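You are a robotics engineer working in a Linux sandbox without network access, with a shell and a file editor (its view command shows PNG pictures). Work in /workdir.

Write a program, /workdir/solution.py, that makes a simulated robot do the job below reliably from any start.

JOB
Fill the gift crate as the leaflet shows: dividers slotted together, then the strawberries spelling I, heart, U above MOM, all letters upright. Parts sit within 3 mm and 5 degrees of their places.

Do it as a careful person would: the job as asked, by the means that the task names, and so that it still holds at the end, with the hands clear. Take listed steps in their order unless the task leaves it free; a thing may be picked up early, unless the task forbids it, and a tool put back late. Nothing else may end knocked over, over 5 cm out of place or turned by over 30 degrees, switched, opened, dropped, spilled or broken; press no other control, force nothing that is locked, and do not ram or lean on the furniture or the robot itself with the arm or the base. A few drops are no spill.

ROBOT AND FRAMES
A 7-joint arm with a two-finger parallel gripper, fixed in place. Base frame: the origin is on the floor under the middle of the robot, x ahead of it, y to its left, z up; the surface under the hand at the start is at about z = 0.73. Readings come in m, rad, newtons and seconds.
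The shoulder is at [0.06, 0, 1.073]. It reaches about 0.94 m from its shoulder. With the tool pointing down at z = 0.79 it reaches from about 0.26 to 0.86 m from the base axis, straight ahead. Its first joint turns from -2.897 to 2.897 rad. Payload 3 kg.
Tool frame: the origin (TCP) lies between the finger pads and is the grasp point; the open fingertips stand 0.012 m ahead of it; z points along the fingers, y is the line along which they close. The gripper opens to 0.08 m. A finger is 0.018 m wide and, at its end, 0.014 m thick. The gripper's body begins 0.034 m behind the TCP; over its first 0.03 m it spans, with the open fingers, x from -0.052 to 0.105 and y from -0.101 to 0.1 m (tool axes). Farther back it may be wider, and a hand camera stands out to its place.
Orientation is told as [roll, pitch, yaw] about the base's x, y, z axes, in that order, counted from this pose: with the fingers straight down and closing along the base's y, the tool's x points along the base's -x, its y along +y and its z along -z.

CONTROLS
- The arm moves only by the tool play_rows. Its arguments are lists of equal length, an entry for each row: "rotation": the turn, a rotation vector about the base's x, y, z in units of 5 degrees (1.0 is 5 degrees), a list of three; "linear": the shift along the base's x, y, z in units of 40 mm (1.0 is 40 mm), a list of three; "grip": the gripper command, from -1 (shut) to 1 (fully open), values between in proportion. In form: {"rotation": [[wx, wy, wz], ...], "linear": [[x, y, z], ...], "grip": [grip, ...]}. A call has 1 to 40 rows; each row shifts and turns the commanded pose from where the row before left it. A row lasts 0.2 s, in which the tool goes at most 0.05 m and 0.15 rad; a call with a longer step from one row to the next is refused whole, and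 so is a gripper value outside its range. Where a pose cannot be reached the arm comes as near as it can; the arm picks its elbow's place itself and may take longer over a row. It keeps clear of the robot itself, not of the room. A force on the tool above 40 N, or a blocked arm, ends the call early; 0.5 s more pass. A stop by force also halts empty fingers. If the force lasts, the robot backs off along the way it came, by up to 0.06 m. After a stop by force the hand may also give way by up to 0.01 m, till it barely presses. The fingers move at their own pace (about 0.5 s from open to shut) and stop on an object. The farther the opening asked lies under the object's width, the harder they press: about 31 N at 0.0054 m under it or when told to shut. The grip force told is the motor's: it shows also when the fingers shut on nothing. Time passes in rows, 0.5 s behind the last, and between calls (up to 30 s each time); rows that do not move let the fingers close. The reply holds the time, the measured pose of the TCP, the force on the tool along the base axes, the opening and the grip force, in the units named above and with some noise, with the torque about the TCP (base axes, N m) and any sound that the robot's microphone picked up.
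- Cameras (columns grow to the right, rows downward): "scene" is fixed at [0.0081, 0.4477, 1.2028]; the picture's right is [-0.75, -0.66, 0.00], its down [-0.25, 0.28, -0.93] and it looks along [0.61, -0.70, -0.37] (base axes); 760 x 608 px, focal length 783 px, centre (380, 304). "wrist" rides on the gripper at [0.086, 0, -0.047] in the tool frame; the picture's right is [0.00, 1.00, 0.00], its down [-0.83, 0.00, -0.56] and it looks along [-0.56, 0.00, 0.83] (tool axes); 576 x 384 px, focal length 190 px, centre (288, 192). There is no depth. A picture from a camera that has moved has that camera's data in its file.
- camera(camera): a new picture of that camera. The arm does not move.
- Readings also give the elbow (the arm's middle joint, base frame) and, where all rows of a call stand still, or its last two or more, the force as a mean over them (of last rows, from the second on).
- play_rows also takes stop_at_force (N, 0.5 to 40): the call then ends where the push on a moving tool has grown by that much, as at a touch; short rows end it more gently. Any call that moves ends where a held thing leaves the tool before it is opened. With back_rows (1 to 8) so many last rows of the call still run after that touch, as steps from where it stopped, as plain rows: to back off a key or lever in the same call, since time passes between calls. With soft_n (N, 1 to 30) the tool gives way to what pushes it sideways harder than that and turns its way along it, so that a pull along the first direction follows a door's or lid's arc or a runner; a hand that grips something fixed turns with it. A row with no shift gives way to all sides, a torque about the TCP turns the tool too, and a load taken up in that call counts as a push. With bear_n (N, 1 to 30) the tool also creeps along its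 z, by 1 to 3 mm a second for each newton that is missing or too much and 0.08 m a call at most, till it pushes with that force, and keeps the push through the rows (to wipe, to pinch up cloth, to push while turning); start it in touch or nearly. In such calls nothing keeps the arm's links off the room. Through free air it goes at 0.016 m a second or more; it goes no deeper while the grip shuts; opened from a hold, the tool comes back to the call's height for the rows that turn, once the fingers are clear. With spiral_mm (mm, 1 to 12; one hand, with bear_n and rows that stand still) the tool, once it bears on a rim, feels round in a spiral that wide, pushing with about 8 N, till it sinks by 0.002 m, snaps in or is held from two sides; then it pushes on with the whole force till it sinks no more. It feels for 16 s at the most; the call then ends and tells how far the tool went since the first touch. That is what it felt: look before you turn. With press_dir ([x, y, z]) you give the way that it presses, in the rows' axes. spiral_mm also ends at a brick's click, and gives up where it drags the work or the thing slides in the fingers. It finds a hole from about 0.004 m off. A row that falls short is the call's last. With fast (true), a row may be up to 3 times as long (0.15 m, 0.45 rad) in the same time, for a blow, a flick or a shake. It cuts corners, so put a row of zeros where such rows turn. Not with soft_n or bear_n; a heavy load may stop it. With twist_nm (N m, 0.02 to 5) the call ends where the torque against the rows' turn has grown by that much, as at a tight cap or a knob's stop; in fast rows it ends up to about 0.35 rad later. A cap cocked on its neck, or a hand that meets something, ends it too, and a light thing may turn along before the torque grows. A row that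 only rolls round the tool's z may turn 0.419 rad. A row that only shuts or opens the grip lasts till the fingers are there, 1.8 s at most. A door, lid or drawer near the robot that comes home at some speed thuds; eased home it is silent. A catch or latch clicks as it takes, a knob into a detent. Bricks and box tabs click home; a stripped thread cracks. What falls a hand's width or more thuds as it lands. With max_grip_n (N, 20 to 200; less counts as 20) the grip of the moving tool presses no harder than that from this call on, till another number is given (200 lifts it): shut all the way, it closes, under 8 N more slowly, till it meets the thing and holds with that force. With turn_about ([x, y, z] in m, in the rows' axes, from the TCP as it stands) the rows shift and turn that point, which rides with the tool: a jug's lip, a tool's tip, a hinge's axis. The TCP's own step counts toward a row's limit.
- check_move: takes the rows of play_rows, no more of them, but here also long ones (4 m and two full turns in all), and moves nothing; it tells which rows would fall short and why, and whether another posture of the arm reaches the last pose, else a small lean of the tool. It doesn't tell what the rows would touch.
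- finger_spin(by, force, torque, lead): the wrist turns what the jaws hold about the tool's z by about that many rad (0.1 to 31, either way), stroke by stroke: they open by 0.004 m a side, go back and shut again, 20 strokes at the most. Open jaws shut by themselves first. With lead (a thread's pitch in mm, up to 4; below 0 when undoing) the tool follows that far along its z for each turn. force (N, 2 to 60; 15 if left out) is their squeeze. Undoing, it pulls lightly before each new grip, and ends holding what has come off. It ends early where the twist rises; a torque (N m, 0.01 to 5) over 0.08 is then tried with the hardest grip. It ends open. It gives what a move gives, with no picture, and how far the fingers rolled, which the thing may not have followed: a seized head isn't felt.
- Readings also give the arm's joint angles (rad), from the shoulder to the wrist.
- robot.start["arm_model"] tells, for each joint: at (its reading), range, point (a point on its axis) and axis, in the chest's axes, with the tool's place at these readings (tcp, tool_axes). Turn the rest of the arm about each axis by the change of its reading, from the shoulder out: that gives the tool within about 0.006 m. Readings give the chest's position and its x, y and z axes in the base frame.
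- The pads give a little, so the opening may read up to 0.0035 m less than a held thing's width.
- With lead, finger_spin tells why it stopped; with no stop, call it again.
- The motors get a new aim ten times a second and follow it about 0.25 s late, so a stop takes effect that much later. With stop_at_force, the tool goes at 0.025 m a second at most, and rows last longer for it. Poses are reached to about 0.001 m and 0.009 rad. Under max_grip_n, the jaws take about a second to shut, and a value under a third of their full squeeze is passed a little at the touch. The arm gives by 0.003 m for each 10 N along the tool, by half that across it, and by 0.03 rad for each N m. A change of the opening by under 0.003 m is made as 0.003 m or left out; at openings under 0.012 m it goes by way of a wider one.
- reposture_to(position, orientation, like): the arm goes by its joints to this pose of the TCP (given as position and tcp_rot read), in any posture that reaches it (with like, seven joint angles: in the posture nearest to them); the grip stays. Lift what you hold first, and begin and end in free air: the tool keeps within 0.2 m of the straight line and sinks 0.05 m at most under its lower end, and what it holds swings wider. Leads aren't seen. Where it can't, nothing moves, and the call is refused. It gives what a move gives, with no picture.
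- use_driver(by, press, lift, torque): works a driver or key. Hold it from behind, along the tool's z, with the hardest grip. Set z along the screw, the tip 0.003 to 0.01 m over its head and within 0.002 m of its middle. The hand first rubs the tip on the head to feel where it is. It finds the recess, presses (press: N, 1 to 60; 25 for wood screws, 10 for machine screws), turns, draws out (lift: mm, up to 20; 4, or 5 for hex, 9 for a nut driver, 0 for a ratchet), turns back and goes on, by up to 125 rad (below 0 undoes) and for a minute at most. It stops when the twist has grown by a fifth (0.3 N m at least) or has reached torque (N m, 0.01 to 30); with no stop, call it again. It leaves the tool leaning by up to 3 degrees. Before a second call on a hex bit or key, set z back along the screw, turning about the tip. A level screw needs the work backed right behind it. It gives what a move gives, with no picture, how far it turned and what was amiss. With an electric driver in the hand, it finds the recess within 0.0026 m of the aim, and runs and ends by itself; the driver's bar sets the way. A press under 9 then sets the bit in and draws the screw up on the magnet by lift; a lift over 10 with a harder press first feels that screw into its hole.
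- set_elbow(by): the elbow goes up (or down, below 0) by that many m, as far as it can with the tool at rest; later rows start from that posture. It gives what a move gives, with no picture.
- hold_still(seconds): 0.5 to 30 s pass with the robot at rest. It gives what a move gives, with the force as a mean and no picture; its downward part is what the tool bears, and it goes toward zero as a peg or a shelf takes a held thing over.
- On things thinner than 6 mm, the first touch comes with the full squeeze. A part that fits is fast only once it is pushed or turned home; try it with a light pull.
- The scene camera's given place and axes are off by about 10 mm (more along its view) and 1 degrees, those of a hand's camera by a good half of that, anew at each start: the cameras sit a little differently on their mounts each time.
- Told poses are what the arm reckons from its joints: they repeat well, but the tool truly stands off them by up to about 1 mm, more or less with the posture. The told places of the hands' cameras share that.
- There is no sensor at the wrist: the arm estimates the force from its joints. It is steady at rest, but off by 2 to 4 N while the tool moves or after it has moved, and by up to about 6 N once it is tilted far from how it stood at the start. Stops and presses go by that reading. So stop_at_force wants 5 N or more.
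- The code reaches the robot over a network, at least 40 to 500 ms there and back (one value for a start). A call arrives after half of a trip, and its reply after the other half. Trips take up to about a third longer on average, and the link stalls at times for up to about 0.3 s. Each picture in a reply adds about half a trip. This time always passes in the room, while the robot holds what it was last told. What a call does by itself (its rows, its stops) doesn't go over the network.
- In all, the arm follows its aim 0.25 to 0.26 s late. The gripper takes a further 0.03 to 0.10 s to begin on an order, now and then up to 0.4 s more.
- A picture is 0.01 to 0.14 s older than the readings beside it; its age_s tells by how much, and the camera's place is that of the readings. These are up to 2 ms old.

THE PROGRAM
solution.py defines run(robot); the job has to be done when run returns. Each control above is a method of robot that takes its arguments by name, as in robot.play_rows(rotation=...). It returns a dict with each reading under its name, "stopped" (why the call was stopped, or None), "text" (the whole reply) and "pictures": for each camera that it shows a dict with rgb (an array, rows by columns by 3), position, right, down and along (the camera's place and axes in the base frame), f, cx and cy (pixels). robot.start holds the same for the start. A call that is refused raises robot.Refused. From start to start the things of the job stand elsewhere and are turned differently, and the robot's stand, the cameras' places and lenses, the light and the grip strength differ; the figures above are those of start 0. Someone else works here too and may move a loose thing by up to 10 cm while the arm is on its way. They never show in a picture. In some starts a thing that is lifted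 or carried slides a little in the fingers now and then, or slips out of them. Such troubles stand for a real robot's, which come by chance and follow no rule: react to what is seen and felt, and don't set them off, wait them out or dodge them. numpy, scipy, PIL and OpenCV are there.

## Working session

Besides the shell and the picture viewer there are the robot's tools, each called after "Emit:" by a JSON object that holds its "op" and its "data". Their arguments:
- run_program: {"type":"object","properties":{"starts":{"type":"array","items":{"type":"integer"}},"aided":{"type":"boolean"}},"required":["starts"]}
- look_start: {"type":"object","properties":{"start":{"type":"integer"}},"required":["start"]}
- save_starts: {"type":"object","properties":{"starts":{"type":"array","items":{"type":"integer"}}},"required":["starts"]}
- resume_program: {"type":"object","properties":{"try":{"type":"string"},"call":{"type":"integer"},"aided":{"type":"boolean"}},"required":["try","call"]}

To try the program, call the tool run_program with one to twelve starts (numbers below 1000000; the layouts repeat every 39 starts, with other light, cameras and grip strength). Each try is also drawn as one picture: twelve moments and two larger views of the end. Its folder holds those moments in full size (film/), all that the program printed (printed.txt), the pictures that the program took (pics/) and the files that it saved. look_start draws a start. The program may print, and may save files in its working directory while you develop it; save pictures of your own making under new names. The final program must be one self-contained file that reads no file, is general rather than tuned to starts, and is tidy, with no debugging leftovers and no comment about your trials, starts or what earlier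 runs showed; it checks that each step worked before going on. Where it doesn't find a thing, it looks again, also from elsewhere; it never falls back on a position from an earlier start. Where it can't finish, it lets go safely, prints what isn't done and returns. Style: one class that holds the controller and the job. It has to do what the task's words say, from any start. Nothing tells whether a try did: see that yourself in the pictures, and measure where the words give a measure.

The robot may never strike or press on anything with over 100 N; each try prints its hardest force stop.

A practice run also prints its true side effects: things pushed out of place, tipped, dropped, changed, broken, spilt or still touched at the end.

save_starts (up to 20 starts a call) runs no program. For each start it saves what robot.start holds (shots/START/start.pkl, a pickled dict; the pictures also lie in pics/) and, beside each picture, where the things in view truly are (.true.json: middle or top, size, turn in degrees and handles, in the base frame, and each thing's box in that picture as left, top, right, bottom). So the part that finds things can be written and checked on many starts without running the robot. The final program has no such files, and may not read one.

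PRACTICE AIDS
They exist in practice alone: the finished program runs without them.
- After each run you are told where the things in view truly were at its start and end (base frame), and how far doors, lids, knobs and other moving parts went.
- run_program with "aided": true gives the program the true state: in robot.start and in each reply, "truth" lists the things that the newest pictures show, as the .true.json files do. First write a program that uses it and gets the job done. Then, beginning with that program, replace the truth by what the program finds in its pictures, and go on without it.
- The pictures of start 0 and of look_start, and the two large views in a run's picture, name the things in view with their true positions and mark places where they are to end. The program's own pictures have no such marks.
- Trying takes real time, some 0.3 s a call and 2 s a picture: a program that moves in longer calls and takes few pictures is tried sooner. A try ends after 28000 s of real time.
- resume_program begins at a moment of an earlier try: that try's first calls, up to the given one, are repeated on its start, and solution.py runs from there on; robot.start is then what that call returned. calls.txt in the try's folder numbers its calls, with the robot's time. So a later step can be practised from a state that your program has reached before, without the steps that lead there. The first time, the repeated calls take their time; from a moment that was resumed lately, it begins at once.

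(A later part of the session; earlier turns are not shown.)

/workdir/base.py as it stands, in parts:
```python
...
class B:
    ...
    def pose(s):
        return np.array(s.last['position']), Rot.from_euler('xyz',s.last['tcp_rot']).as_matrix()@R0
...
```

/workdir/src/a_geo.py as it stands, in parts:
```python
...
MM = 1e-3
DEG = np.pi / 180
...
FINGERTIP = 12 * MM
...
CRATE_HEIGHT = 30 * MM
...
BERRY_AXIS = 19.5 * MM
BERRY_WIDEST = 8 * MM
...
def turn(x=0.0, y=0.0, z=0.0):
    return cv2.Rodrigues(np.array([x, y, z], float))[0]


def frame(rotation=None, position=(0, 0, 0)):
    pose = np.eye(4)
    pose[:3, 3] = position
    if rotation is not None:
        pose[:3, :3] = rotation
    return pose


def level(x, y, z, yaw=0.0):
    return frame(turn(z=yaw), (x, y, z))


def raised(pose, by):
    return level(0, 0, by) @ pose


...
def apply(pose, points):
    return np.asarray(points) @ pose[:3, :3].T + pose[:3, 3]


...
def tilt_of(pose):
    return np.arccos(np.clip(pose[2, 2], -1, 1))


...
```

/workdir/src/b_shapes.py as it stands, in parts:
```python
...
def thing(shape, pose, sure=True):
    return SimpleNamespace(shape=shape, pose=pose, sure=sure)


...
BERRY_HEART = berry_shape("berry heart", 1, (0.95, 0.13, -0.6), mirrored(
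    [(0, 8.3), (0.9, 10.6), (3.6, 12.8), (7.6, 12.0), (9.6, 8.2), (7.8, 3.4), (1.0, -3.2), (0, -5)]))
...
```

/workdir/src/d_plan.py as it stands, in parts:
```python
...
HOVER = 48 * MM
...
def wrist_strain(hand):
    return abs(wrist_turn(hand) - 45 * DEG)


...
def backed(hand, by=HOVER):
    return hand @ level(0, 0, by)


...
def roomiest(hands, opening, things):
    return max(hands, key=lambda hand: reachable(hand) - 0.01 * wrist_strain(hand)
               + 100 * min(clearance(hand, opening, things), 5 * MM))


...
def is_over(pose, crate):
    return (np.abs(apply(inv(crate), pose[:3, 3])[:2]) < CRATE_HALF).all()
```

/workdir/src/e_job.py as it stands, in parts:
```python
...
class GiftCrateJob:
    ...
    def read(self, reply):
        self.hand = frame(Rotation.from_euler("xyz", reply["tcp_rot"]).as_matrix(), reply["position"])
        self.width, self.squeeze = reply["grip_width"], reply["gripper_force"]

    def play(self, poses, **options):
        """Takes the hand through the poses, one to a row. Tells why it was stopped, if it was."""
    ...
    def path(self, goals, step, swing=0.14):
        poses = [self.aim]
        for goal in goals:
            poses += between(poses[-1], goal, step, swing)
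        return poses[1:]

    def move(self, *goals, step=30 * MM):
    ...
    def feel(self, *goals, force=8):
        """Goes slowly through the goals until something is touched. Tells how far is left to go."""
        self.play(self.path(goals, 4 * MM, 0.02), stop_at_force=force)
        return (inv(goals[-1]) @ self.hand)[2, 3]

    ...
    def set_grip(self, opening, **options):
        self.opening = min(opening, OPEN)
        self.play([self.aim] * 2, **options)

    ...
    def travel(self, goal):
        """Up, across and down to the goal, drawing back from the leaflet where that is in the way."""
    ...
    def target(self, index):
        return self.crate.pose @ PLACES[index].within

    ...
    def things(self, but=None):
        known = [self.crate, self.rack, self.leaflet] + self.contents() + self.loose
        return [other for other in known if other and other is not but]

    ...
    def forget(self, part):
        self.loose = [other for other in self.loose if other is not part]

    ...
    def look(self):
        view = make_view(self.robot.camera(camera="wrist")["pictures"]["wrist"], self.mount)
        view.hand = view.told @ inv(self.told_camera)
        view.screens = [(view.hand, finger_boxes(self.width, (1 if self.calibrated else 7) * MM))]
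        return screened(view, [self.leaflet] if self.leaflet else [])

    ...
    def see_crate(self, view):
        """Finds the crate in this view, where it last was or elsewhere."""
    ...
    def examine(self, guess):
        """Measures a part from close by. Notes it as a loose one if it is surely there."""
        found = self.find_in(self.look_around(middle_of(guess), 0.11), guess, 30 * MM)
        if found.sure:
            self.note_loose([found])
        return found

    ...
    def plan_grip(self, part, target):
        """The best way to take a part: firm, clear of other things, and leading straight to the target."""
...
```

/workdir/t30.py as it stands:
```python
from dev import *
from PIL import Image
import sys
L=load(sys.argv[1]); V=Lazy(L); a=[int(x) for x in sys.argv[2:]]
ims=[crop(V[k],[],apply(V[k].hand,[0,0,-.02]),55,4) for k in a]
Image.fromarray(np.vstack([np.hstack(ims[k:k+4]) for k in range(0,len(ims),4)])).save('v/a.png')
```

View /workdir/v/a.png

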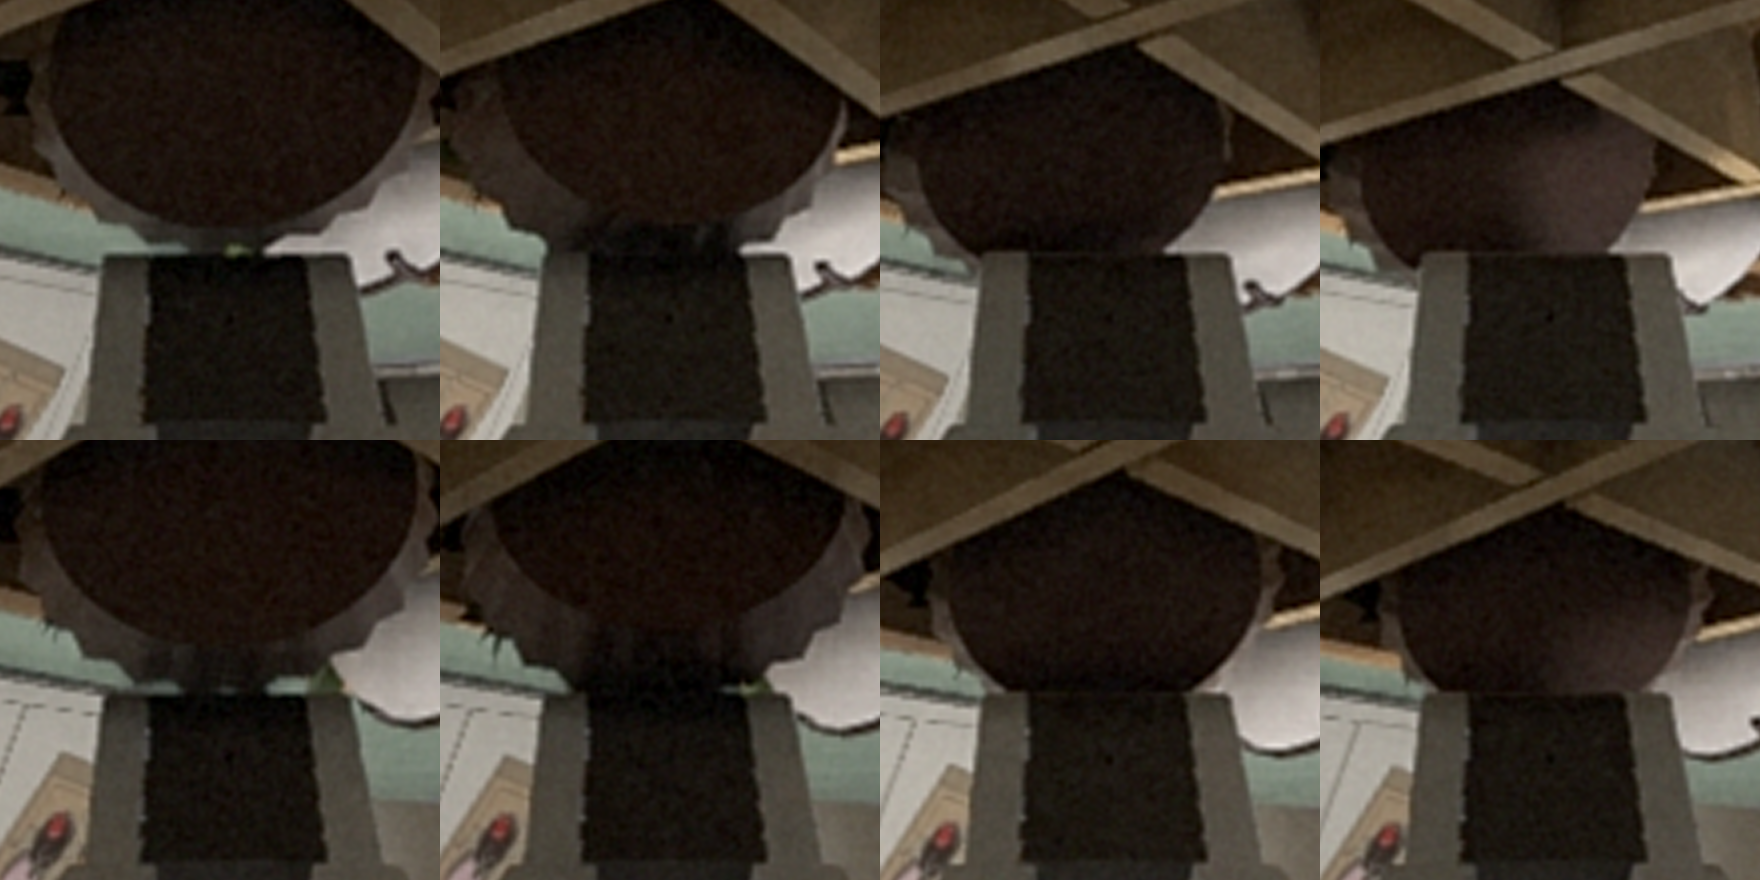

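```bash
cd /workdir && cat > exp/roll.py <<'E'
def roll(j,part):
    crate=j.crate.pose; within=inv(crate)@part.pose
    foot=-within[:3,2]; axis=int(abs(foot[1])>abs(foot[0])); ahead=np.eye(3)[axis]*np.sign(foot[axis])
    egg=apply(within,[0,BERRY_WIDEST/2,BERRY_AXIS]); hull=apply(within,part.shape.hull)
    walls=np.array([[-82,-30,-26,26,30,82],[-66,-2,2,66,99,99]])[axis]*MM
    wall=min(w for w in np.r_[walls,-walls] if w>egg@ahead+10*MM)
    z=CRATE_HEIGHT+1.5*MM; back=(hull[hull[:,2]>z]@ahead).min(); slack=max(0,wall-(hull[hull[:,2]<CRATE_HEIGHT]@ahead).max())
    start=egg+ahead*(back-egg@ahead); start[2]=z
    base=crate@level(*start,np.arctan2(ahead[1],ahead[0]))
    hands=[base@level(-9*MM,0,FINGERTIP,flip) for flip in (0,np.pi)]
    hand=roomiest(hands,0,j.things(but=part)); j.forget(part); j.opening=0.0; A=crate[:3,:3]@ahead
    at=lambda f,u: frame(None,f*MM*A+[0,0,u*MM])@hand
    j.travel(at(-3,25)); left=j.feel(at(-3,0),force=6); print('left %.1f slack %.1f axis %d'%(left/MM,slack/MM,axis))
    s=slack/MM
    for f,u in ((3,0),(8,8),(15,16),(24,23)):
        j.play(j.path([at(s+f,u)],2*MM)); j.look()
    j.move(raised(j.aim,HOVER),step=15*MM)
def truth(j,key):
    t=[t for t in [r for _,r in _LOG if r.get('truth')][-1]['truth'] if t['name'].startswith(key) and is_over(level(*t['centre']),j.crate.pose)]
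    return [((apply(inv(j.crate.pose),x['centre'])*1e3).round().tolist(),x['tilt']) for x in t]
def experiment(j):
    g=thing(BERRY_HEART,level(.6067,.2996,.7614)@frame(Rotation.from_euler('z',-47.8*DEG).as_matrix()@Rotation.from_matrix([[-0.511,0.489,-0.707],[0.091,0.848,0.522],[0.855,0.202,-0.478]]).as_matrix()))
    j.see_crate(j.look())
    for k in range(4):
        g=j.examine(g); print('q%.2f tilt %.0f'%(g.quality,tilt_of(g.pose)/DEG),truth(j,'red'),(j.crate.pose[:2,3]*1e3).round(), 'grip %.0f'%j.plan_grip(g,j.target(4)).cost)
        if tilt_of(g.pose)<40*DEG or k==3: break
        roll(j,g)
E
python mkres.py 044_start1008 186 roll
```

```text
ok
```

Emit:
{"op": "resume_program", "data": {"try": "044_start1008", "call": 186, "aided": true}}

```text
start 1008: the program ran to its end; ended at 535 s after 58 calls; force stops 0; side effects: none; picture: runs/047_start1008/film.png
truly, at the start (base frame, m): gift crate middle [0.599, 0.338, 0.745], turned -50.0 degrees; long divider middle [0.462, 0.549, 0.75], turned -41.0 degrees; short divider middle [0.41, 0.488, 0.75], turned -41.0 degrees; short divider middle [0.436, 0.519, 0.75], turned -41.0 degrees; white letter strawberry middle [0.833, 0.112, 0.753], turned -27.0 degrees; red heart strawberry middle [0.717, 0.223, 0.753], turned 71.0 degrees; pink letter strawberry middle [0.78, 0.264, 0.752], turned -33.0 degrees; brown letter strawberry middle [0.833, 0.218, 0.753], turned -53.0 degrees; beige letter strawberry middle [0.885, 0.172, 0.753], turned -19.0 degrees; brown letter strawberry middle [0.714, 0.089, 0.749], turned 112.0 degrees; divider rack middle [0.436, 0.519, 0.738], turned -41.0 degrees
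truly, at the end (base frame, m): gift crate middle [0.595, 0.284, 0.745], turned -49.0 degrees; long divider middle [0.595, 0.283, 0.748], turned -49.0 degrees; short divider middle [0.576, 0.305, 0.748], turned -139.0 degrees; short divider middle [0.613, 0.262, 0.748], turned -139.0 degrees; white letter strawberry middle [0.584, 0.348, 0.755], turned -48.0 degrees; red heart strawberry middle [0.618, 0.301, 0.754], turned 109.0 degrees; pink letter strawberry middle [0.78, 0.264, 0.752], turned -33.0 degrees; brown letter strawberry middle [0.833, 0.218, 0.753], turned -53.0 degrees; beige letter strawberry middle [0.885, 0.172, 0.753], turned -19.0 degrees; brown letter strawberry middle [0.714, 0.089, 0.749], turned 112.0 degrees; baking tray middle [0.806, 0.187, 0.735], turned -41.0 degrees; crate leaflet middle [0.83, 0.505, 0.863], turned -47.0 degrees; divider rack middle [0.436, 0.519, 0.738], turned -41.0 degrees
q0.57 tilt 120 [([-9.0, 29.0, 23.0], 116)] [590. 290.] grip 72
left 6.1 slack 10.0 axis 0
q0.66 tilt 116 [([1.0, 29.0, 23.0], 111)] [592. 288.] grip 62
left -0.6 slack 0.0 axis 0
q0.62 tilt 116 [([2.0, 29.0, 23.0], 110)] [593. 286.] grip 60
left -0.6 slack 0.0 axis 0
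q0.64 tilt 114 [([2.0, 28.0, 24.0], 109)] [595. 284.] grip 56
ERR 1,-1,0/0 -1,0,0/0 -1,-0,0/0 0,-1,0/1 2,-6,-10/158t109 80,92,-2/16 281,-5,-6/161 275,178,-2/30 169,-5,-6/161
calls 58 pics 25 cpu 121
```

```bash
cd /workdir && grep -E "#(2[6-9]|3[0-9]) " runs/047_start1008/trace.txt | grep -v PIC | cut -c1-140; python t30.py 047_start1008 11 12 13 14 18 19 20 21
```

```text
  #26 t461 play_rows rows 7 -> [598.8, 326.2, 772.5] y131.8 w0.0 gf19 F[-1.0, -1.0, 0.0]  
#27 t462 play_rows rows 3 -> [602.6, 322.2, 773.3] y131.8 w0.0 gf19 F[-2.0, -0.0, -0.0]  
#29 t464 play_rows rows 5 -> [606.1, 317.5, 781.0] y131.8 w0.0 gf20 F[-0.0, 0.0, 0.0]  
#31 t466 play_rows rows 6 -> [610.7, 312.7, 789.2] y131.8 w0.0 gf19 F[-0.0, -1.0, 0.0]  
#33 t469 play_rows rows 6 -> [616.8, 306.7, 796.5] y131.8 w0.0 gf20 F[0.0, -0.0, 0.0]  
#35 t470 play_rows rows 5 -> [616.9, 306.1, 843.9] y131.9 w0.0 gf19 F[-0.0, -0.0, -0.0]  
    #36 t472 play_rows rows 3 -> [613.9, 302.9, 840.5] y118.8 w79.9 gf0 F[0.0, -1.0, 1.0]  
    #38 t476 play_rows rows 14 -> [613.6, 303.2, 840.1] y34.0 w79.9 gf0 F[-1.0, 0.0, 0.0]  
```

View /workdir/v/a.png

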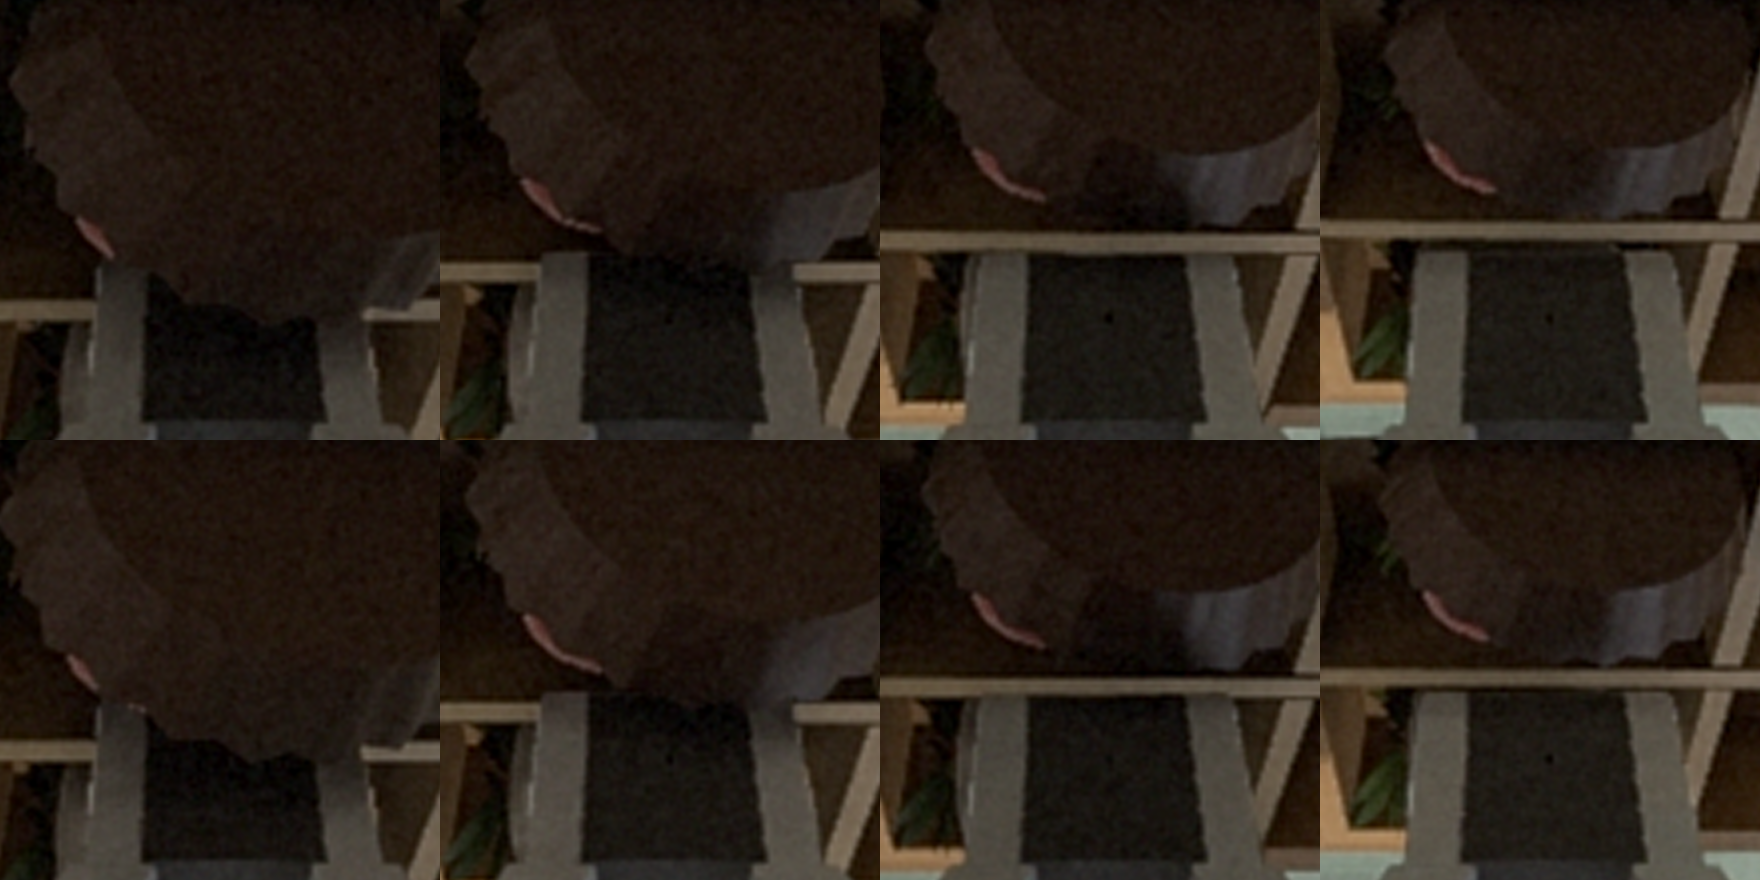

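```bash
cd /workdir && python - <<'E'
s=open('exp/roll.py').read()
s=s.replace("def roll(j,part):","def roll(j,part,lean,path):")
s=s.replace("base@level(-9*MM,0,FINGERTIP,flip)","base@frame(turn(y=lean*DEG))@level(-9*MM,0,FINGERTIP-3*MM*(lean>0),flip)")
s=s.replace("((3,0),(8,8),(15,16),(24,23))","path").replace("j.travel(at(-3,25)); left=j.feel(at(-3,0),force=6)","j.travel(at(-2,25)); left=j.feel(at(-2,0),force=6)")
s=s.replace("roll(j,g)","roll(j,g,*[(0,((3,0),(11,5),(19,10),(27,17))),(30,((3,0),(10,6),(17,12),(26,19))),(30,((3,0),(11,3),(19,7),(27,12)))][k])")
open('exp/roll.py','w').write(s)
E
python mkres.py 044_start1008 186 roll
```

```text
ok
```

Emit:
{"op": "resume_program", "data": {"try": "044_start1008", "call": 186, "aided": true}}

```text
start 1008: the program ran to its end; ended at 515 s after 58 calls; force stops 0; side effects: none; picture: runs/048_start1008/film.png
truly, at the start (base frame, m): gift crate middle [0.599, 0.338, 0.745], turned -50.0 degrees; long divider middle [0.462, 0.549, 0.75], turned -41.0 degrees; short divider middle [0.41, 0.488, 0.75], turned -41.0 degrees; short divider middle [0.436, 0.519, 0.75], turned -41.0 degrees; white letter strawberry middle [0.833, 0.112, 0.753], turned -27.0 degrees; red heart strawberry middle [0.717, 0.223, 0.753], turned 71.0 degrees; pink letter strawberry middle [0.78, 0.264, 0.752], turned -33.0 degrees; brown letter strawberry middle [0.833, 0.218, 0.753], turned -53.0 degrees; beige letter strawberry middle [0.885, 0.172, 0.753], turned -19.0 degrees; brown letter strawberry middle [0.714, 0.089, 0.749], turned 112.0 degrees; divider rack middle [0.436, 0.519, 0.738], turned -41.0 degrees
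truly, at the end (base frame, m): gift crate middle [0.611, 0.261, 0.745], turned -48.0 degrees; long divider middle [0.611, 0.261, 0.748], turned -48.0 degrees; short divider middle [0.592, 0.282, 0.748], turned -138.0 degrees; short divider middle [0.629, 0.24, 0.748], turned -138.0 degrees; white letter strawberry middle [0.599, 0.325, 0.755], turned -48.0 degrees; red heart strawberry middle [0.637, 0.277, 0.757], turned -8.0 degrees; pink letter strawberry middle [0.794, 0.251, 0.752], turned -32.0 degrees; brown letter strawberry middle [0.847, 0.206, 0.753], turned -52.0 degrees; beige letter strawberry middle [0.9, 0.162, 0.753], turned -18.0 degrees; brown letter strawberry middle [0.714, 0.089, 0.749], turned 112.0 degrees; baking tray middle [0.821, 0.175, 0.735], turned -40.0 degrees; crate leaflet middle [0.83, 0.505, 0.863], turned -47.0 degrees; divider rack middle [0.436, 0.519, 0.738], turned -41.0 degrees
q0.57 tilt 119 [([-9.0, 29.0, 23.0], 116)] [590. 290.] grip 71
left 4.4 slack 9.8 axis 0
q0.69 tilt 105 [([3.0, 28.0, 24.0], 105)] [596. 283.] grip 52
left 0.3 slack 0.7 axis 0
q0.64 tilt 106 [([2.0, 28.0, 25.0], 106)] [598. 279.] grip 52
left -0.0 slack 0.6 axis 0
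q0.75 tilt 77 [([6.0, 30.0, 28.0], 79)] [611. 261.] grip 32
ERR 0,0,0/0 -0,0,0/0 -1,0,0/0t1 0,-1,0/0 6,-5,-7/40t79 74,94,-2/16 253,-6,-6/160 267,182,-2/30 141,-6,-6/160
calls 58 pics 25 cpu 102
```

```bash
cd /workdir && grep -E "#(4[1-9]|5[0-1]) " runs/048_start1008/trace.txt | grep -v PIC | cut -c1-140; python t30.py 048_start1008 11 12 13 14 18 19 20 21
```

```text
#42 t494 play_rows rows 28 -> [611.6, 311.4, 796.6] y-49.4 w0.0 gf22 F[-2.0, -1.0, 1.0]  
  #43 t496 play_rows rows 7 -> [610.9, 312.8, 772.8] y-49.4 w0.0 gf22 F[-2.0, -1.0, 1.0]  
#44 t497 play_rows rows 3 -> [613.5, 309.1, 773.0] y-49.5 w0.0 gf22 F[-3.0, 1.0, 3.0]  
#46 t499 play_rows rows 5 -> [619.3, 302.2, 776.0] y-49.6 w0.0 gf22 F[-3.0, 1.0, 1.0]  
#48 t501 play_rows rows 5 -> [624.6, 295.3, 780.1] y-49.3 w0.0 gf22 F[-2.0, 2.0, 2.0]  
#50 t503 play_rows rows 5 -> [629.4, 290.3, 785.9] y-49.3 w0.0 gf22 F[-3.0, 1.0, 1.0]  
```

View /workdir/v/a.png

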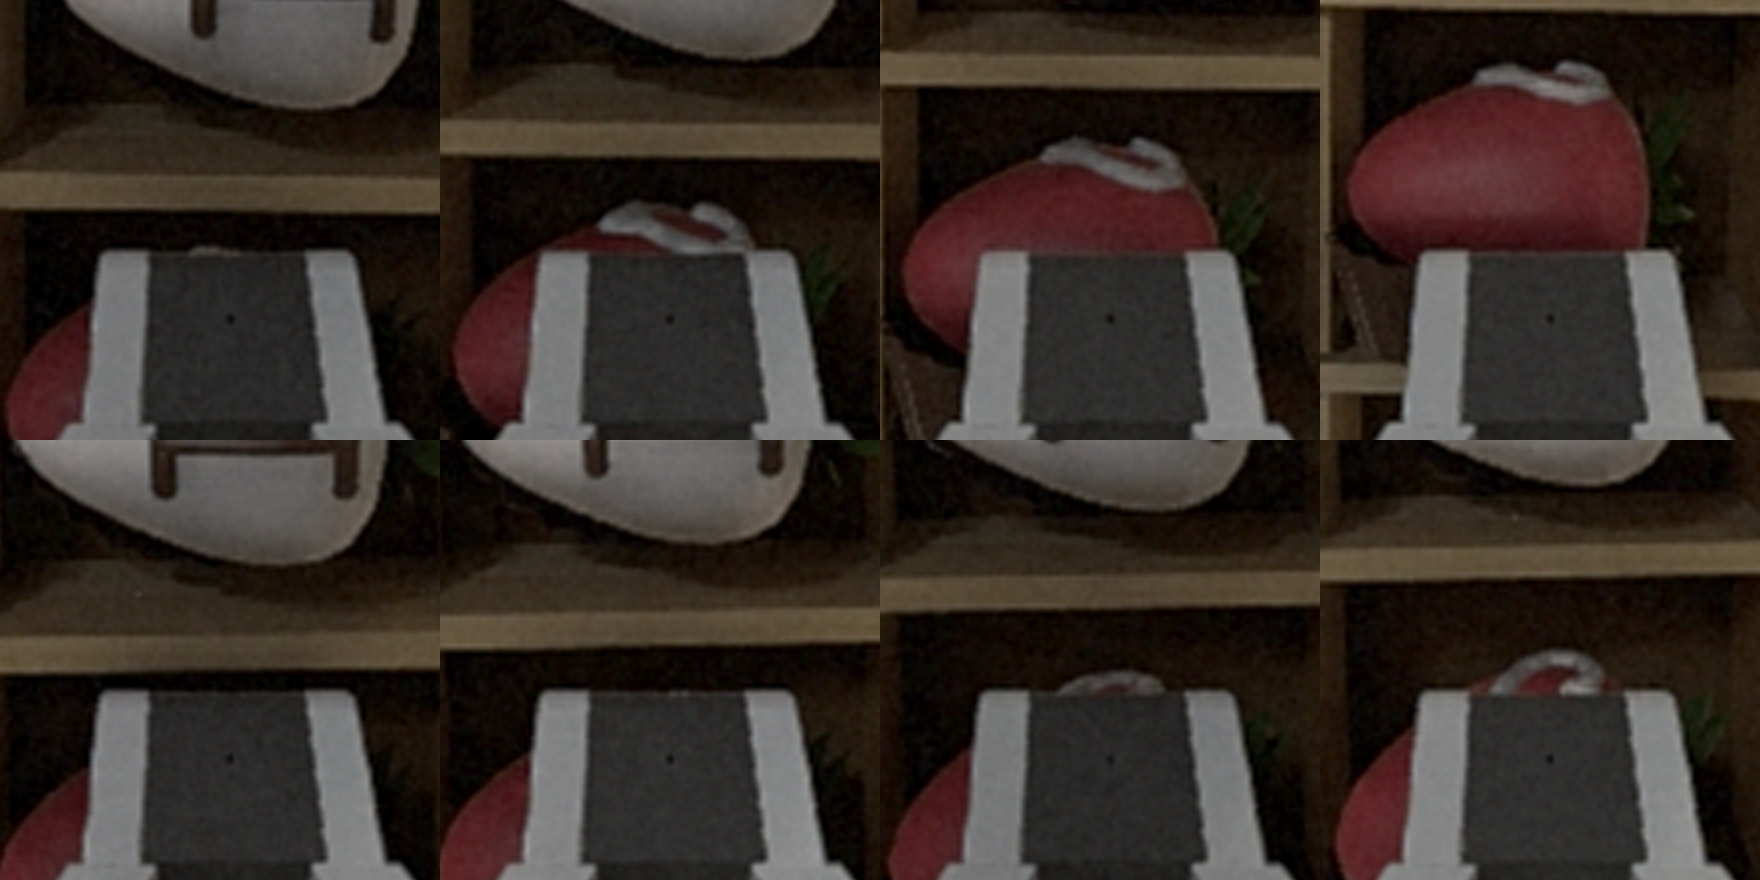

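```bash
cd /workdir && python - <<'E'
s=open('exp/roll.py').read()
s=s.replace("""    for f,u in path:
        j.play(j.path([at(s+f,u)],2*MM)); j.look()
""","""    j.play(j.path([at(s+f,u) for f,u in path],9*MM)); j.look()
""")
s=s.replace("[(0,((3,0),(11,5),(19,10),(27,17))),(30,((3,0),(10,6),(17,12),(26,19))),(30,((3,0),(11,3),(19,7),(27,12)))]","[(30,((3,0),(10,5),(16,11),(22,17),(29,22),(37,25)))]*3")
s=s.replace("j.travel(at(-2,25)); left=j.feel(at(-2,0),force=6)","j.travel(at(-2,25)); left=j.feel(at(-2,0),force=6); j.aim=j.hand")
s=s.replace("    j.play(j.path([at(s+f,u) for","    if left>MM: j.play(j.path([at(s-2,left/MM+1),at(s-2,0)],3*MM))\n    j.play(j.path([at(s+f,u) for")
open('exp/roll.py','w').write(s)
E
python mkres.py 044_start1008 186 roll
```

```text
oks:2091: SyntaxWarning: 'int' object is not subscriptable; perhaps you missed a comma?
```

Emit:
{"op": "resume_program", "data": {"try": "044_start1008", "call": 186, "aided": true}}

```text
start 1008: the program ran to its end; ended at 360 s after 7 calls; force stops 0; side effects: none; picture: runs/049_start1008/film.png
truly, at the start (base frame, m): gift crate middle [0.599, 0.338, 0.745], turned -50.0 degrees; long divider middle [0.462, 0.549, 0.75], turned -41.0 degrees; short divider middle [0.41, 0.488, 0.75], turned -41.0 degrees; short divider middle [0.436, 0.519, 0.75], turned -41.0 degrees; white letter strawberry middle [0.833, 0.112, 0.753], turned -27.0 degrees; red heart strawberry middle [0.717, 0.223, 0.753], turned 71.0 degrees; pink letter strawberry middle [0.78, 0.264, 0.752], turned -33.0 degrees; brown letter strawberry middle [0.833, 0.218, 0.753], turned -53.0 degrees; beige letter strawberry middle [0.885, 0.172, 0.753], turned -19.0 degrees; brown letter strawberry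 middle [0.714, 0.089, 0.749], turned 112.0 degrees; divider rack middle [0.436, 0.519, 0.738], turned -41.0 degrees
truly, at the end (base frame, m): gift crate middle [0.59, 0.289, 0.745], turned -48.0 degrees; long divider middle [0.59, 0.289, 0.748], turned -48.0 degrees; short divider middle [0.571, 0.31, 0.748], turned -138.0 degrees; short divider middle [0.609, 0.268, 0.748], turned -138.0 degrees; white letter strawberry middle [0.578, 0.354, 0.755], turned -47.0 degrees; red heart strawberry middle [0.606, 0.316, 0.752], turned 117.0 degrees; pink letter strawberry middle [0.78, 0.264, 0.752], turned -33.0 degrees; brown letter strawberry middle [0.833, 0.218, 0.753], turned -53.0 degrees; beige letter strawberry middle [0.885, 0.172, 0.753], turned -19.0 degrees; brown letter strawberry middle [0.714, 0.089, 0.749], turned 112.0 degrees; baking tray middle [0.806, 0.187, 0.735], turned -41.0 degrees; divider rack middle [0.436, 0.519, 0.738], turned -41.0 degrees; crate leaflet middle [0.83, 0.505, 0.863], turned -47.0 degrees
solution.py:2091: SyntaxWarning: 'int' object is not subscriptable; perhaps you missed a comma?
  roll(j,g,*[(30,((3,0),(10,5),(16,11),(22,17),(29,22),(37,25)))]*3[k])
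q0.56 tilt 118 [([-9.0, 29.0, 22.0], 116)] [590. 290.] grip 70
t call last):
  File "solution.py", line 2037, in run
    p.job=GiftCrateJob(p); p.job.run()
                           ~~~~~~~~~^^
  File "solution.py", line 2093, in _run
    def _run(j): _restore(j); experiment(j)
                              ~~~~~~~~~~^^^
  File "solution.py", line 2091, in experiment
    roll(j,g,*[(30,((3,0),(10,5),(16,11),(22,17),(29,22),(37,25)))]*3[k])
                                                                    ~^^^
TypeError: 'int' object is not subscriptable

ERR 0,0,0/0 -0,0,0/0 0,-0,0/0 -0,-0,0/1 -9,-5,-14/165t116 90,89,-2/15 288,-9,-6/160 284,174,-2/29 176,-9,-6/160
calls 7 pics 4 cpu 46
```

```bash
cd /workdir && sed -i 's/\]\*3\[k\])/][0])/' exp/roll.py && python mkres.py 044_start1008 186 roll
```

```text
ok
```

Emit:
{"op": "resume_program", "data": {"try": "044_start1008", "call": 186, "aided": true}}

```text
start 1008: the program ran to its end; ended at 509 s after 41 calls; force stops 0; side effects: none; picture: runs/050_start1008/film.png
truly, at the start (base frame, m): gift crate middle [0.599, 0.338, 0.745], turned -50.0 degrees; long divider middle [0.462, 0.549, 0.75], turned -41.0 degrees; short divider middle [0.41, 0.488, 0.75], turned -41.0 degrees; short divider middle [0.436, 0.519, 0.75], turned -41.0 degrees; white letter strawberry middle [0.833, 0.112, 0.753], turned -27.0 degrees; red heart strawberry middle [0.717, 0.223, 0.753], turned 71.0 degrees; pink letter strawberry middle [0.78, 0.264, 0.752], turned -33.0 degrees; brown letter strawberry middle [0.833, 0.218, 0.753], turned -53.0 degrees; beige letter strawberry middle [0.885, 0.172, 0.753], turned -19.0 degrees; brown letter strawberry middle [0.714, 0.089, 0.749], turned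 112.0 degrees; divider rack middle [0.436, 0.519, 0.738], turned -41.0 degrees
truly, at the end (base frame, m): gift crate middle [0.6, 0.276, 0.745], turned -49.0 degrees; long divider middle [0.6, 0.275, 0.748], turned -49.0 degrees; short divider middle [0.582, 0.297, 0.748], turned -140.0 degrees; short divider middle [0.618, 0.254, 0.748], turned -139.0 degrees; white letter strawberry middle [0.59, 0.34, 0.755], turned -49.0 degrees; red heart strawberry middle [0.622, 0.297, 0.752], turned 139.0 degrees; pink letter strawberry middle [0.783, 0.261, 0.752], turned -33.0 degrees; brown letter strawberry middle [0.836, 0.215, 0.753], turned -53.0 degrees; beige letter strawberry middle [0.888, 0.17, 0.753], turned -19.0 degrees; brown letter strawberry middle [0.714, 0.089, 0.749], turned 112.0 degrees; baking tray middle [0.808, 0.184, 0.735], turned -41.0 degrees; crate leaflet middle [0.83, 0.505, 0.863], turned -47.0 degrees; divider rack middle [0.436, 0.519, 0.738], turned -41.0 degrees
q0.56 tilt 119 [([-9.0, 30.0, 23.0], 116)] [590. 289.] grip 71
left 1.8 slack 9.8 axis 0
q0.63 tilt 119 [([-1.0, 30.0, 22.0], 116)] [595. 285.] grip 69
left -0.9 slack 2.6 axis 0
q0.64 tilt 106 [([4.0, 34.0, 24.0], 106)] [598. 281.] grip 50
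left -0.3 slack 0.0 axis 0
q0.62 tilt 120 [([-2.0, 30.0, 22.0], 116)] [600. 276.] grip 68
ERR 1,-1,0/0 0,-0,0/-1 -1,-0,0/0 1,-1,0/0 -1,-5,-14/-172t116 75,93,-2/16 272,-4,-6/161 269,181,-2/30 160,-4,-6/161
calls 41 pics 16 cpu 158
```

```bash
cd /workdir && cat > exp/pry.py <<'E'
def pry(j,part,lean,along,depth,opening):
    crate=j.crate.pose; within=inv(crate)@part.pose
    foot=-within[:3,2]; axis=int(abs(foot[1])>abs(foot[0])); ahead=np.eye(3)[axis]*np.sign(foot[axis]); side=np.cross(ahead,(0,0,1))
    egg=apply(within,[0,0,BERRY_AXIS]); hull=apply(within,part.shape.hull)
    walls=np.array([[26,30,82],[2,66,66]])[axis]*MM; walls=np.r_[walls,-walls]
    far=min(w for w in walls if w>egg@ahead+10*MM); near=max(w for w in walls if w<egg@ahead-10*MM)
    back=(hull[hull[:,2]>CRATE_HEIGHT]@ahead).min()
    lateral=egg@side+np.sign(within[:3,1]@side)*along*MM
    # frame at the inner lower edge of finger A, y ahead
    def at(a,z,flip):
        base=crate@frame(np.c_[side,ahead,(0,0,1)],side*lateral+ahead*a+[0,0,z])
        return base@frame(turn(x=lean*DEG))@level(0,opening*MM/2,FINGERTIP,flip)
    a1=near+15.5*MM; hi=CRATE_HEIGHT+1.5*MM+14*MM*np.sin(lean*DEG)
    flip=min((0,np.pi),key=lambda f:wrist_strain(at(a1,hi,f)))
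    a0=min(a1,back-1*MM); j.forget(part); j.opening=opening*MM
    j.travel(raised(at(a0,hi,flip),25*MM)); l0=j.feel(at(a0,hi,flip),force=6)
    j.move(at(a1,hi,flip),step=3*MM); j.look()
    l1=j.feel(backed(at(a1,hi,flip),-(hi-CRATE_HEIGHT+depth*MM)),force=6); j.look()
    j.set_grip(22*MM,max_grip_n=20); w=j.width; j.look()
    j.move(raised(j.aim,12*MM),step=6*MM); j.look()
    print('axis %d slide %.1f left %.1f %.1f width %.1f -> %.1f squeeze %.0f'%(axis,(a1-a0)/MM,l0/MM,l1/MM,w/MM,j.width/MM,j.squeeze),truth(j,'red'))
    if j.squeeze>3: j.move(raised(j.aim,30*MM),step=10*MM); j.look(); print('up',j.width,truth(j,'red')); return True
    j.set_grip(45*MM); j.move(backed(j.aim),step=15*MM)
def truth(j,key):
    t=[t for t in [r for _,r in _LOG if r.get('truth')][-1]['truth'] if t['name'].startswith(key) and is_over(level(*t['centre']),j.crate.pose)]
    return [((apply(inv(j.crate.pose),x['centre'])*1e3).round().tolist(),x['tilt']) for x in t]
def experiment(j):
    g=thing(BERRY_HEART,level(.6067,.2996,.7614)@frame(Rotation.from_euler('z',-47.8*DEG).as_matrix()@Rotation.from_matrix([[-0.511,0.489,-0.707],[0.091,0.848,0.522],[0.855,0.202,-0.478]]).as_matrix()))
    j.see_crate(j.look())
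    for k,args in enumerate([(10,-12,4,46),(10,-15,5,44),(10,-7,4,46),None]):
        g=j.examine(g); print('q%.2f tilt %.0f'%(g.quality,tilt_of(g.pose)/DEG),truth(j,'red'),(j.crate.pose[:2,3]*1e3).round())
        if tilt_of(g.pose)<40*DEG or not args or pry(j,g,*args): break
E
python mkres.py 044_start1008 186 pry
```

```text
ok
```

Emit:
{"op": "resume_program", "data": {"try": "044_start1008", "call": 186, "aided": true}}

```text
start 1008: the program ran to its end; ended at 450 s after 52 calls; force stops 0; side effects: none; picture: runs/051_start1008/film.png
truly, at the start (base frame, m): gift crate middle [0.599, 0.338, 0.745], turned -50.0 degrees; long divider middle [0.462, 0.549, 0.75], turned -41.0 degrees; short divider middle [0.41, 0.488, 0.75], turned -41.0 degrees; short divider middle [0.436, 0.519, 0.75], turned -41.0 degrees; white letter strawberry middle [0.833, 0.112, 0.753], turned -27.0 degrees; red heart strawberry middle [0.717, 0.223, 0.753], turned 71.0 degrees; pink letter strawberry middle [0.78, 0.264, 0.752], turned -33.0 degrees; brown letter strawberry middle [0.833, 0.218, 0.753], turned -53.0 degrees; beige letter strawberry middle [0.885, 0.172, 0.753], turned -19.0 degrees; brown letter strawberry middle [0.714, 0.089, 0.749], turned 112.0 degrees; divider rack middle [0.436, 0.519, 0.738], turned -41.0 degrees
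truly, at the end (base frame, m): gift crate middle [0.607, 0.275, 0.745], turned -49.0 degrees; long divider middle [0.607, 0.275, 0.748], turned -49.0 degrees; short divider middle [0.589, 0.296, 0.748], turned -139.0 degrees; short divider middle [0.626, 0.253, 0.748], turned -139.0 degrees; white letter strawberry middle [0.595, 0.342, 0.755], turned -48.0 degrees; red heart strawberry middle [0.637, 0.299, 0.752], turned 131.0 degrees; pink letter strawberry middle [0.785, 0.259, 0.752], turned -33.0 degrees; brown letter strawberry middle [0.838, 0.213, 0.753], turned -53.0 degrees; beige letter strawberry middle [0.891, 0.167, 0.753], turned -19.0 degrees; brown letter strawberry middle [0.714, 0.089, 0.749], turned 112.0 degrees; baking tray middle [0.812, 0.181, 0.735], turned -41.0 degrees; crate leaflet middle [0.83, 0.505, 0.863], turned -47.0 degrees; divider rack middle [0.436, 0.519, 0.738], turned -41.0 degrees
q0.56 tilt 119 [([-9.0, 30.0, 23.0], 116)] [590. 289.]
axis 0 slide 14.8 left -0.2 8.1 width 21.5 -> 21.5 squeeze 0 [([5.0, 32.0, 23.0], 116)]
q0.61 tilt 120 [([2.0, 31.0, 23.0], 116)] [593. 288.]
axis 0 slide 4.1 left 1.0 0.7 width 22.2 -> 22.2 squeeze 0 [([11.0, 39.0, 23.0], 117)]
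q0.65 tilt 120 [([1.0, 37.0, 23.0], 117)] [600. 283.]
, in experiment
    if tilt_of(g.pose)<40*DEG or not args or pry(j,g,*args): break
                                             ~~~^^^^^^^^^^^
  File "solution.py", line 2084, in pry
    j.move(raised(j.aim,12*MM),step=6*MM); j.look()
    ~~~~~~^^^^^^^^^^^^^^^^^^^^^^^^^^^^^^^
  File "solution.py", line 1285, in move
    raise RuntimeError(f"a move was stopped: {stopped}")
RuntimeError: a move was stopped: stopped in row 3: the held thing left the tool; the commanded pose is now the measured one

ERR 0,0,0/0 0,-0,0/0 -0,-1,0/0 -2,-0,0/1 2,3,-15/-180t120 73,89,-2/16 267,-8,-6/161 268,176,-2/30 155,-8,-6/161
calls 52 pics 21 cpu 22
```

```bash
cd /workdir && grep -E "#(4[4-9]|5[0-2]) " runs/051_start1008/trace.txt | cut -c1-140; python t30.py 051_start1008 11 12 13 14 18 19 20 20
```

```text
#44 t442 play_rows rows 16 -> [625.7, 297.4, 804.7] y40.8 w45.9 gf0 F[0.0, -0.0, 0.0]  
  #45 t444 play_rows rows 7 -> [625.4, 296.9, 779.4] y40.8 w45.9 gf0 F[-1.0, -1.0, 0.0]  
#46 t445 play_rows rows 3 -> [628.2, 294.0, 779.2] y40.7 w45.9 gf0 F[-1.0, -0.0, 1.0]  
#47 PIC 18
  #48 t446 play_rows rows 2 -> [629.3, 294.5, 774.3] y40.9 w46.2 gf2 F[-3.0, 2.0, 4.0]  
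#49 PIC 19
#50 t448 play_rows rows 2 -> [629.5, 293.9, 775.7] y40.9 w25.2 gf17 F[-4.0, -1.0, 9.0]  
#51 PIC 20
#52 t450 play_rows rows 4 -> [629.5, 293.4, 782.5] y40.9 w20.7 gf0 F[-1.0, -0.0, -1.0] stopped in row 3: the held thing left the tool; the c
```

View /workdir/v/a.png

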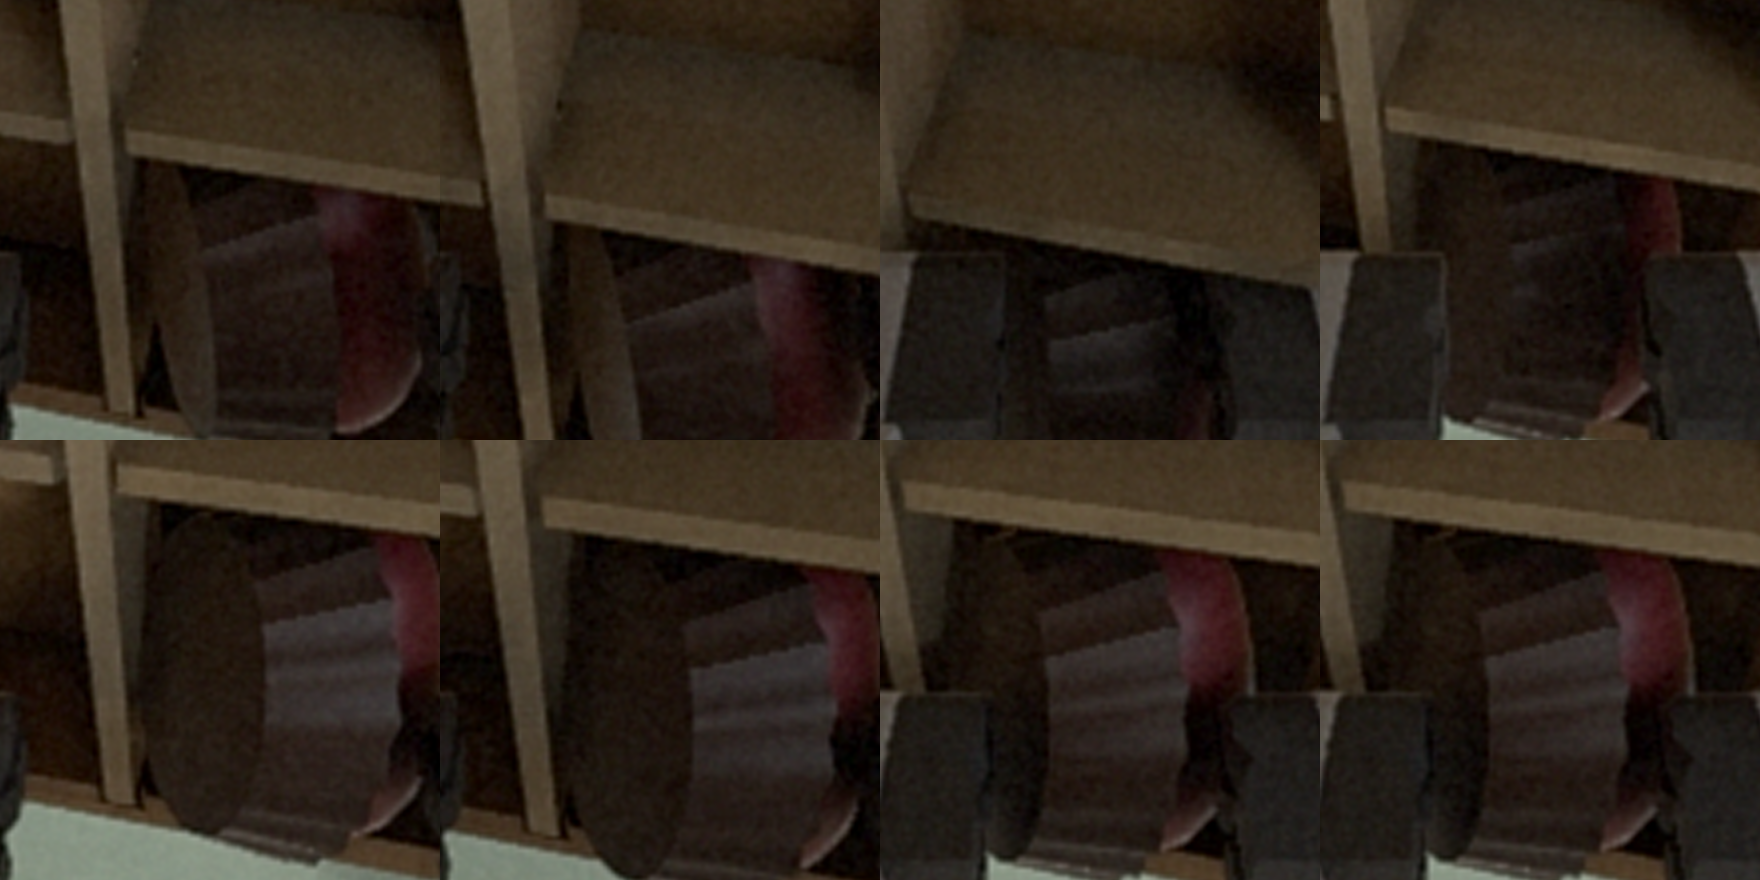

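```bash
cd /workdir && sed -i 's/j.set_grip(22\*MM,max_grip_n=20)/j.set_grip(3*MM,max_grip_n=20)/; s/\[(10,-12,4,46),(10,-15,5,44),(10,-7,4,46),None\]/[(10,-18,5,40),(10,-15,5,40),(20,-15,5,36),None]/; s/j.move(raised(j.aim,12\*MM),step=6\*MM); j.look()/j.play(j.path([raised(j.aim,12*MM)],6*MM)); j.look()/' exp/pry.py && python mkres.py 044_start1008 186 pry
```

```text
ok
```

Emit:
{"op": "resume_program", "data": {"try": "044_start1008", "call": 186, "aided": true}}

```text
start 1008: the program ran to its end; ended at 382 s after 19 calls; force stops 0; side effects: letter is still touched; picture: runs/052_start1008/film.png
truly, at the start (base frame, m): gift crate middle [0.599, 0.338, 0.745], turned -50.0 degrees; long divider middle [0.462, 0.549, 0.75], turned -41.0 degrees; short divider middle [0.41, 0.488, 0.75], turned -41.0 degrees; short divider middle [0.436, 0.519, 0.75], turned -41.0 degrees; white letter strawberry middle [0.833, 0.112, 0.753], turned -27.0 degrees; red heart strawberry middle [0.717, 0.223, 0.753], turned 71.0 degrees; pink letter strawberry middle [0.78, 0.264, 0.752], turned -33.0 degrees; brown letter strawberry middle [0.833, 0.218, 0.753], turned -53.0 degrees; beige letter strawberry middle [0.885, 0.172, 0.753], turned -19.0 degrees; brown letter strawberry middle [0.714, 0.089, 0.749], turned 112.0 degrees; divider rack middle [0.436, 0.519, 0.738], turned -41.0 degrees
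truly, at the end (base frame, m): gift crate middle [0.59, 0.289, 0.745], turned -48.0 degrees; long divider middle [0.59, 0.289, 0.748], turned -48.0 degrees; short divider middle [0.571, 0.31, 0.748], turned -138.0 degrees; short divider middle [0.609, 0.268, 0.748], turned -138.0 degrees; white letter strawberry middle [0.578, 0.354, 0.755], turned -47.0 degrees; red heart strawberry middle [0.613, 0.309, 0.795], turned 167.0 degrees; pink letter strawberry middle [0.78, 0.264, 0.752], turned -33.0 degrees; brown letter strawberry middle [0.833, 0.218, 0.753], turned -53.0 degrees; beige letter strawberry middle [0.885, 0.172, 0.753], turned -19.0 degrees; brown letter strawberry middle [0.714, 0.089, 0.749], turned 112.0 degrees; baking tray middle [0.806, 0.187, 0.735], turned -41.0 degrees; divider rack middle [0.436, 0.519, 0.738], turned -41.0 degrees; crate leaflet middle [0.83, 0.505, 0.863], turned -47.0 degrees
q0.55 tilt 117 [([-9.0, 29.0, 22.0], 116)] [590. 290.]
axis 0 slide 14.6 left -0.0 8.7 width 12.6 -> 12.6 squeeze 18 [([1.0, 30.0, 35.0], 103)]
up 0.0126 [([1.0, 30.0, 65.0], 103)]
ERR 0,0,0/0 -0,0,0/0 0,-0,0/0 -0,-0,0/1 1,-5,30/-145t103 90,89,-2/15 288,-9,-6/160 284,174,-2/29 176,-9,-6/160
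calls 19 pics 9 cpu 6
```

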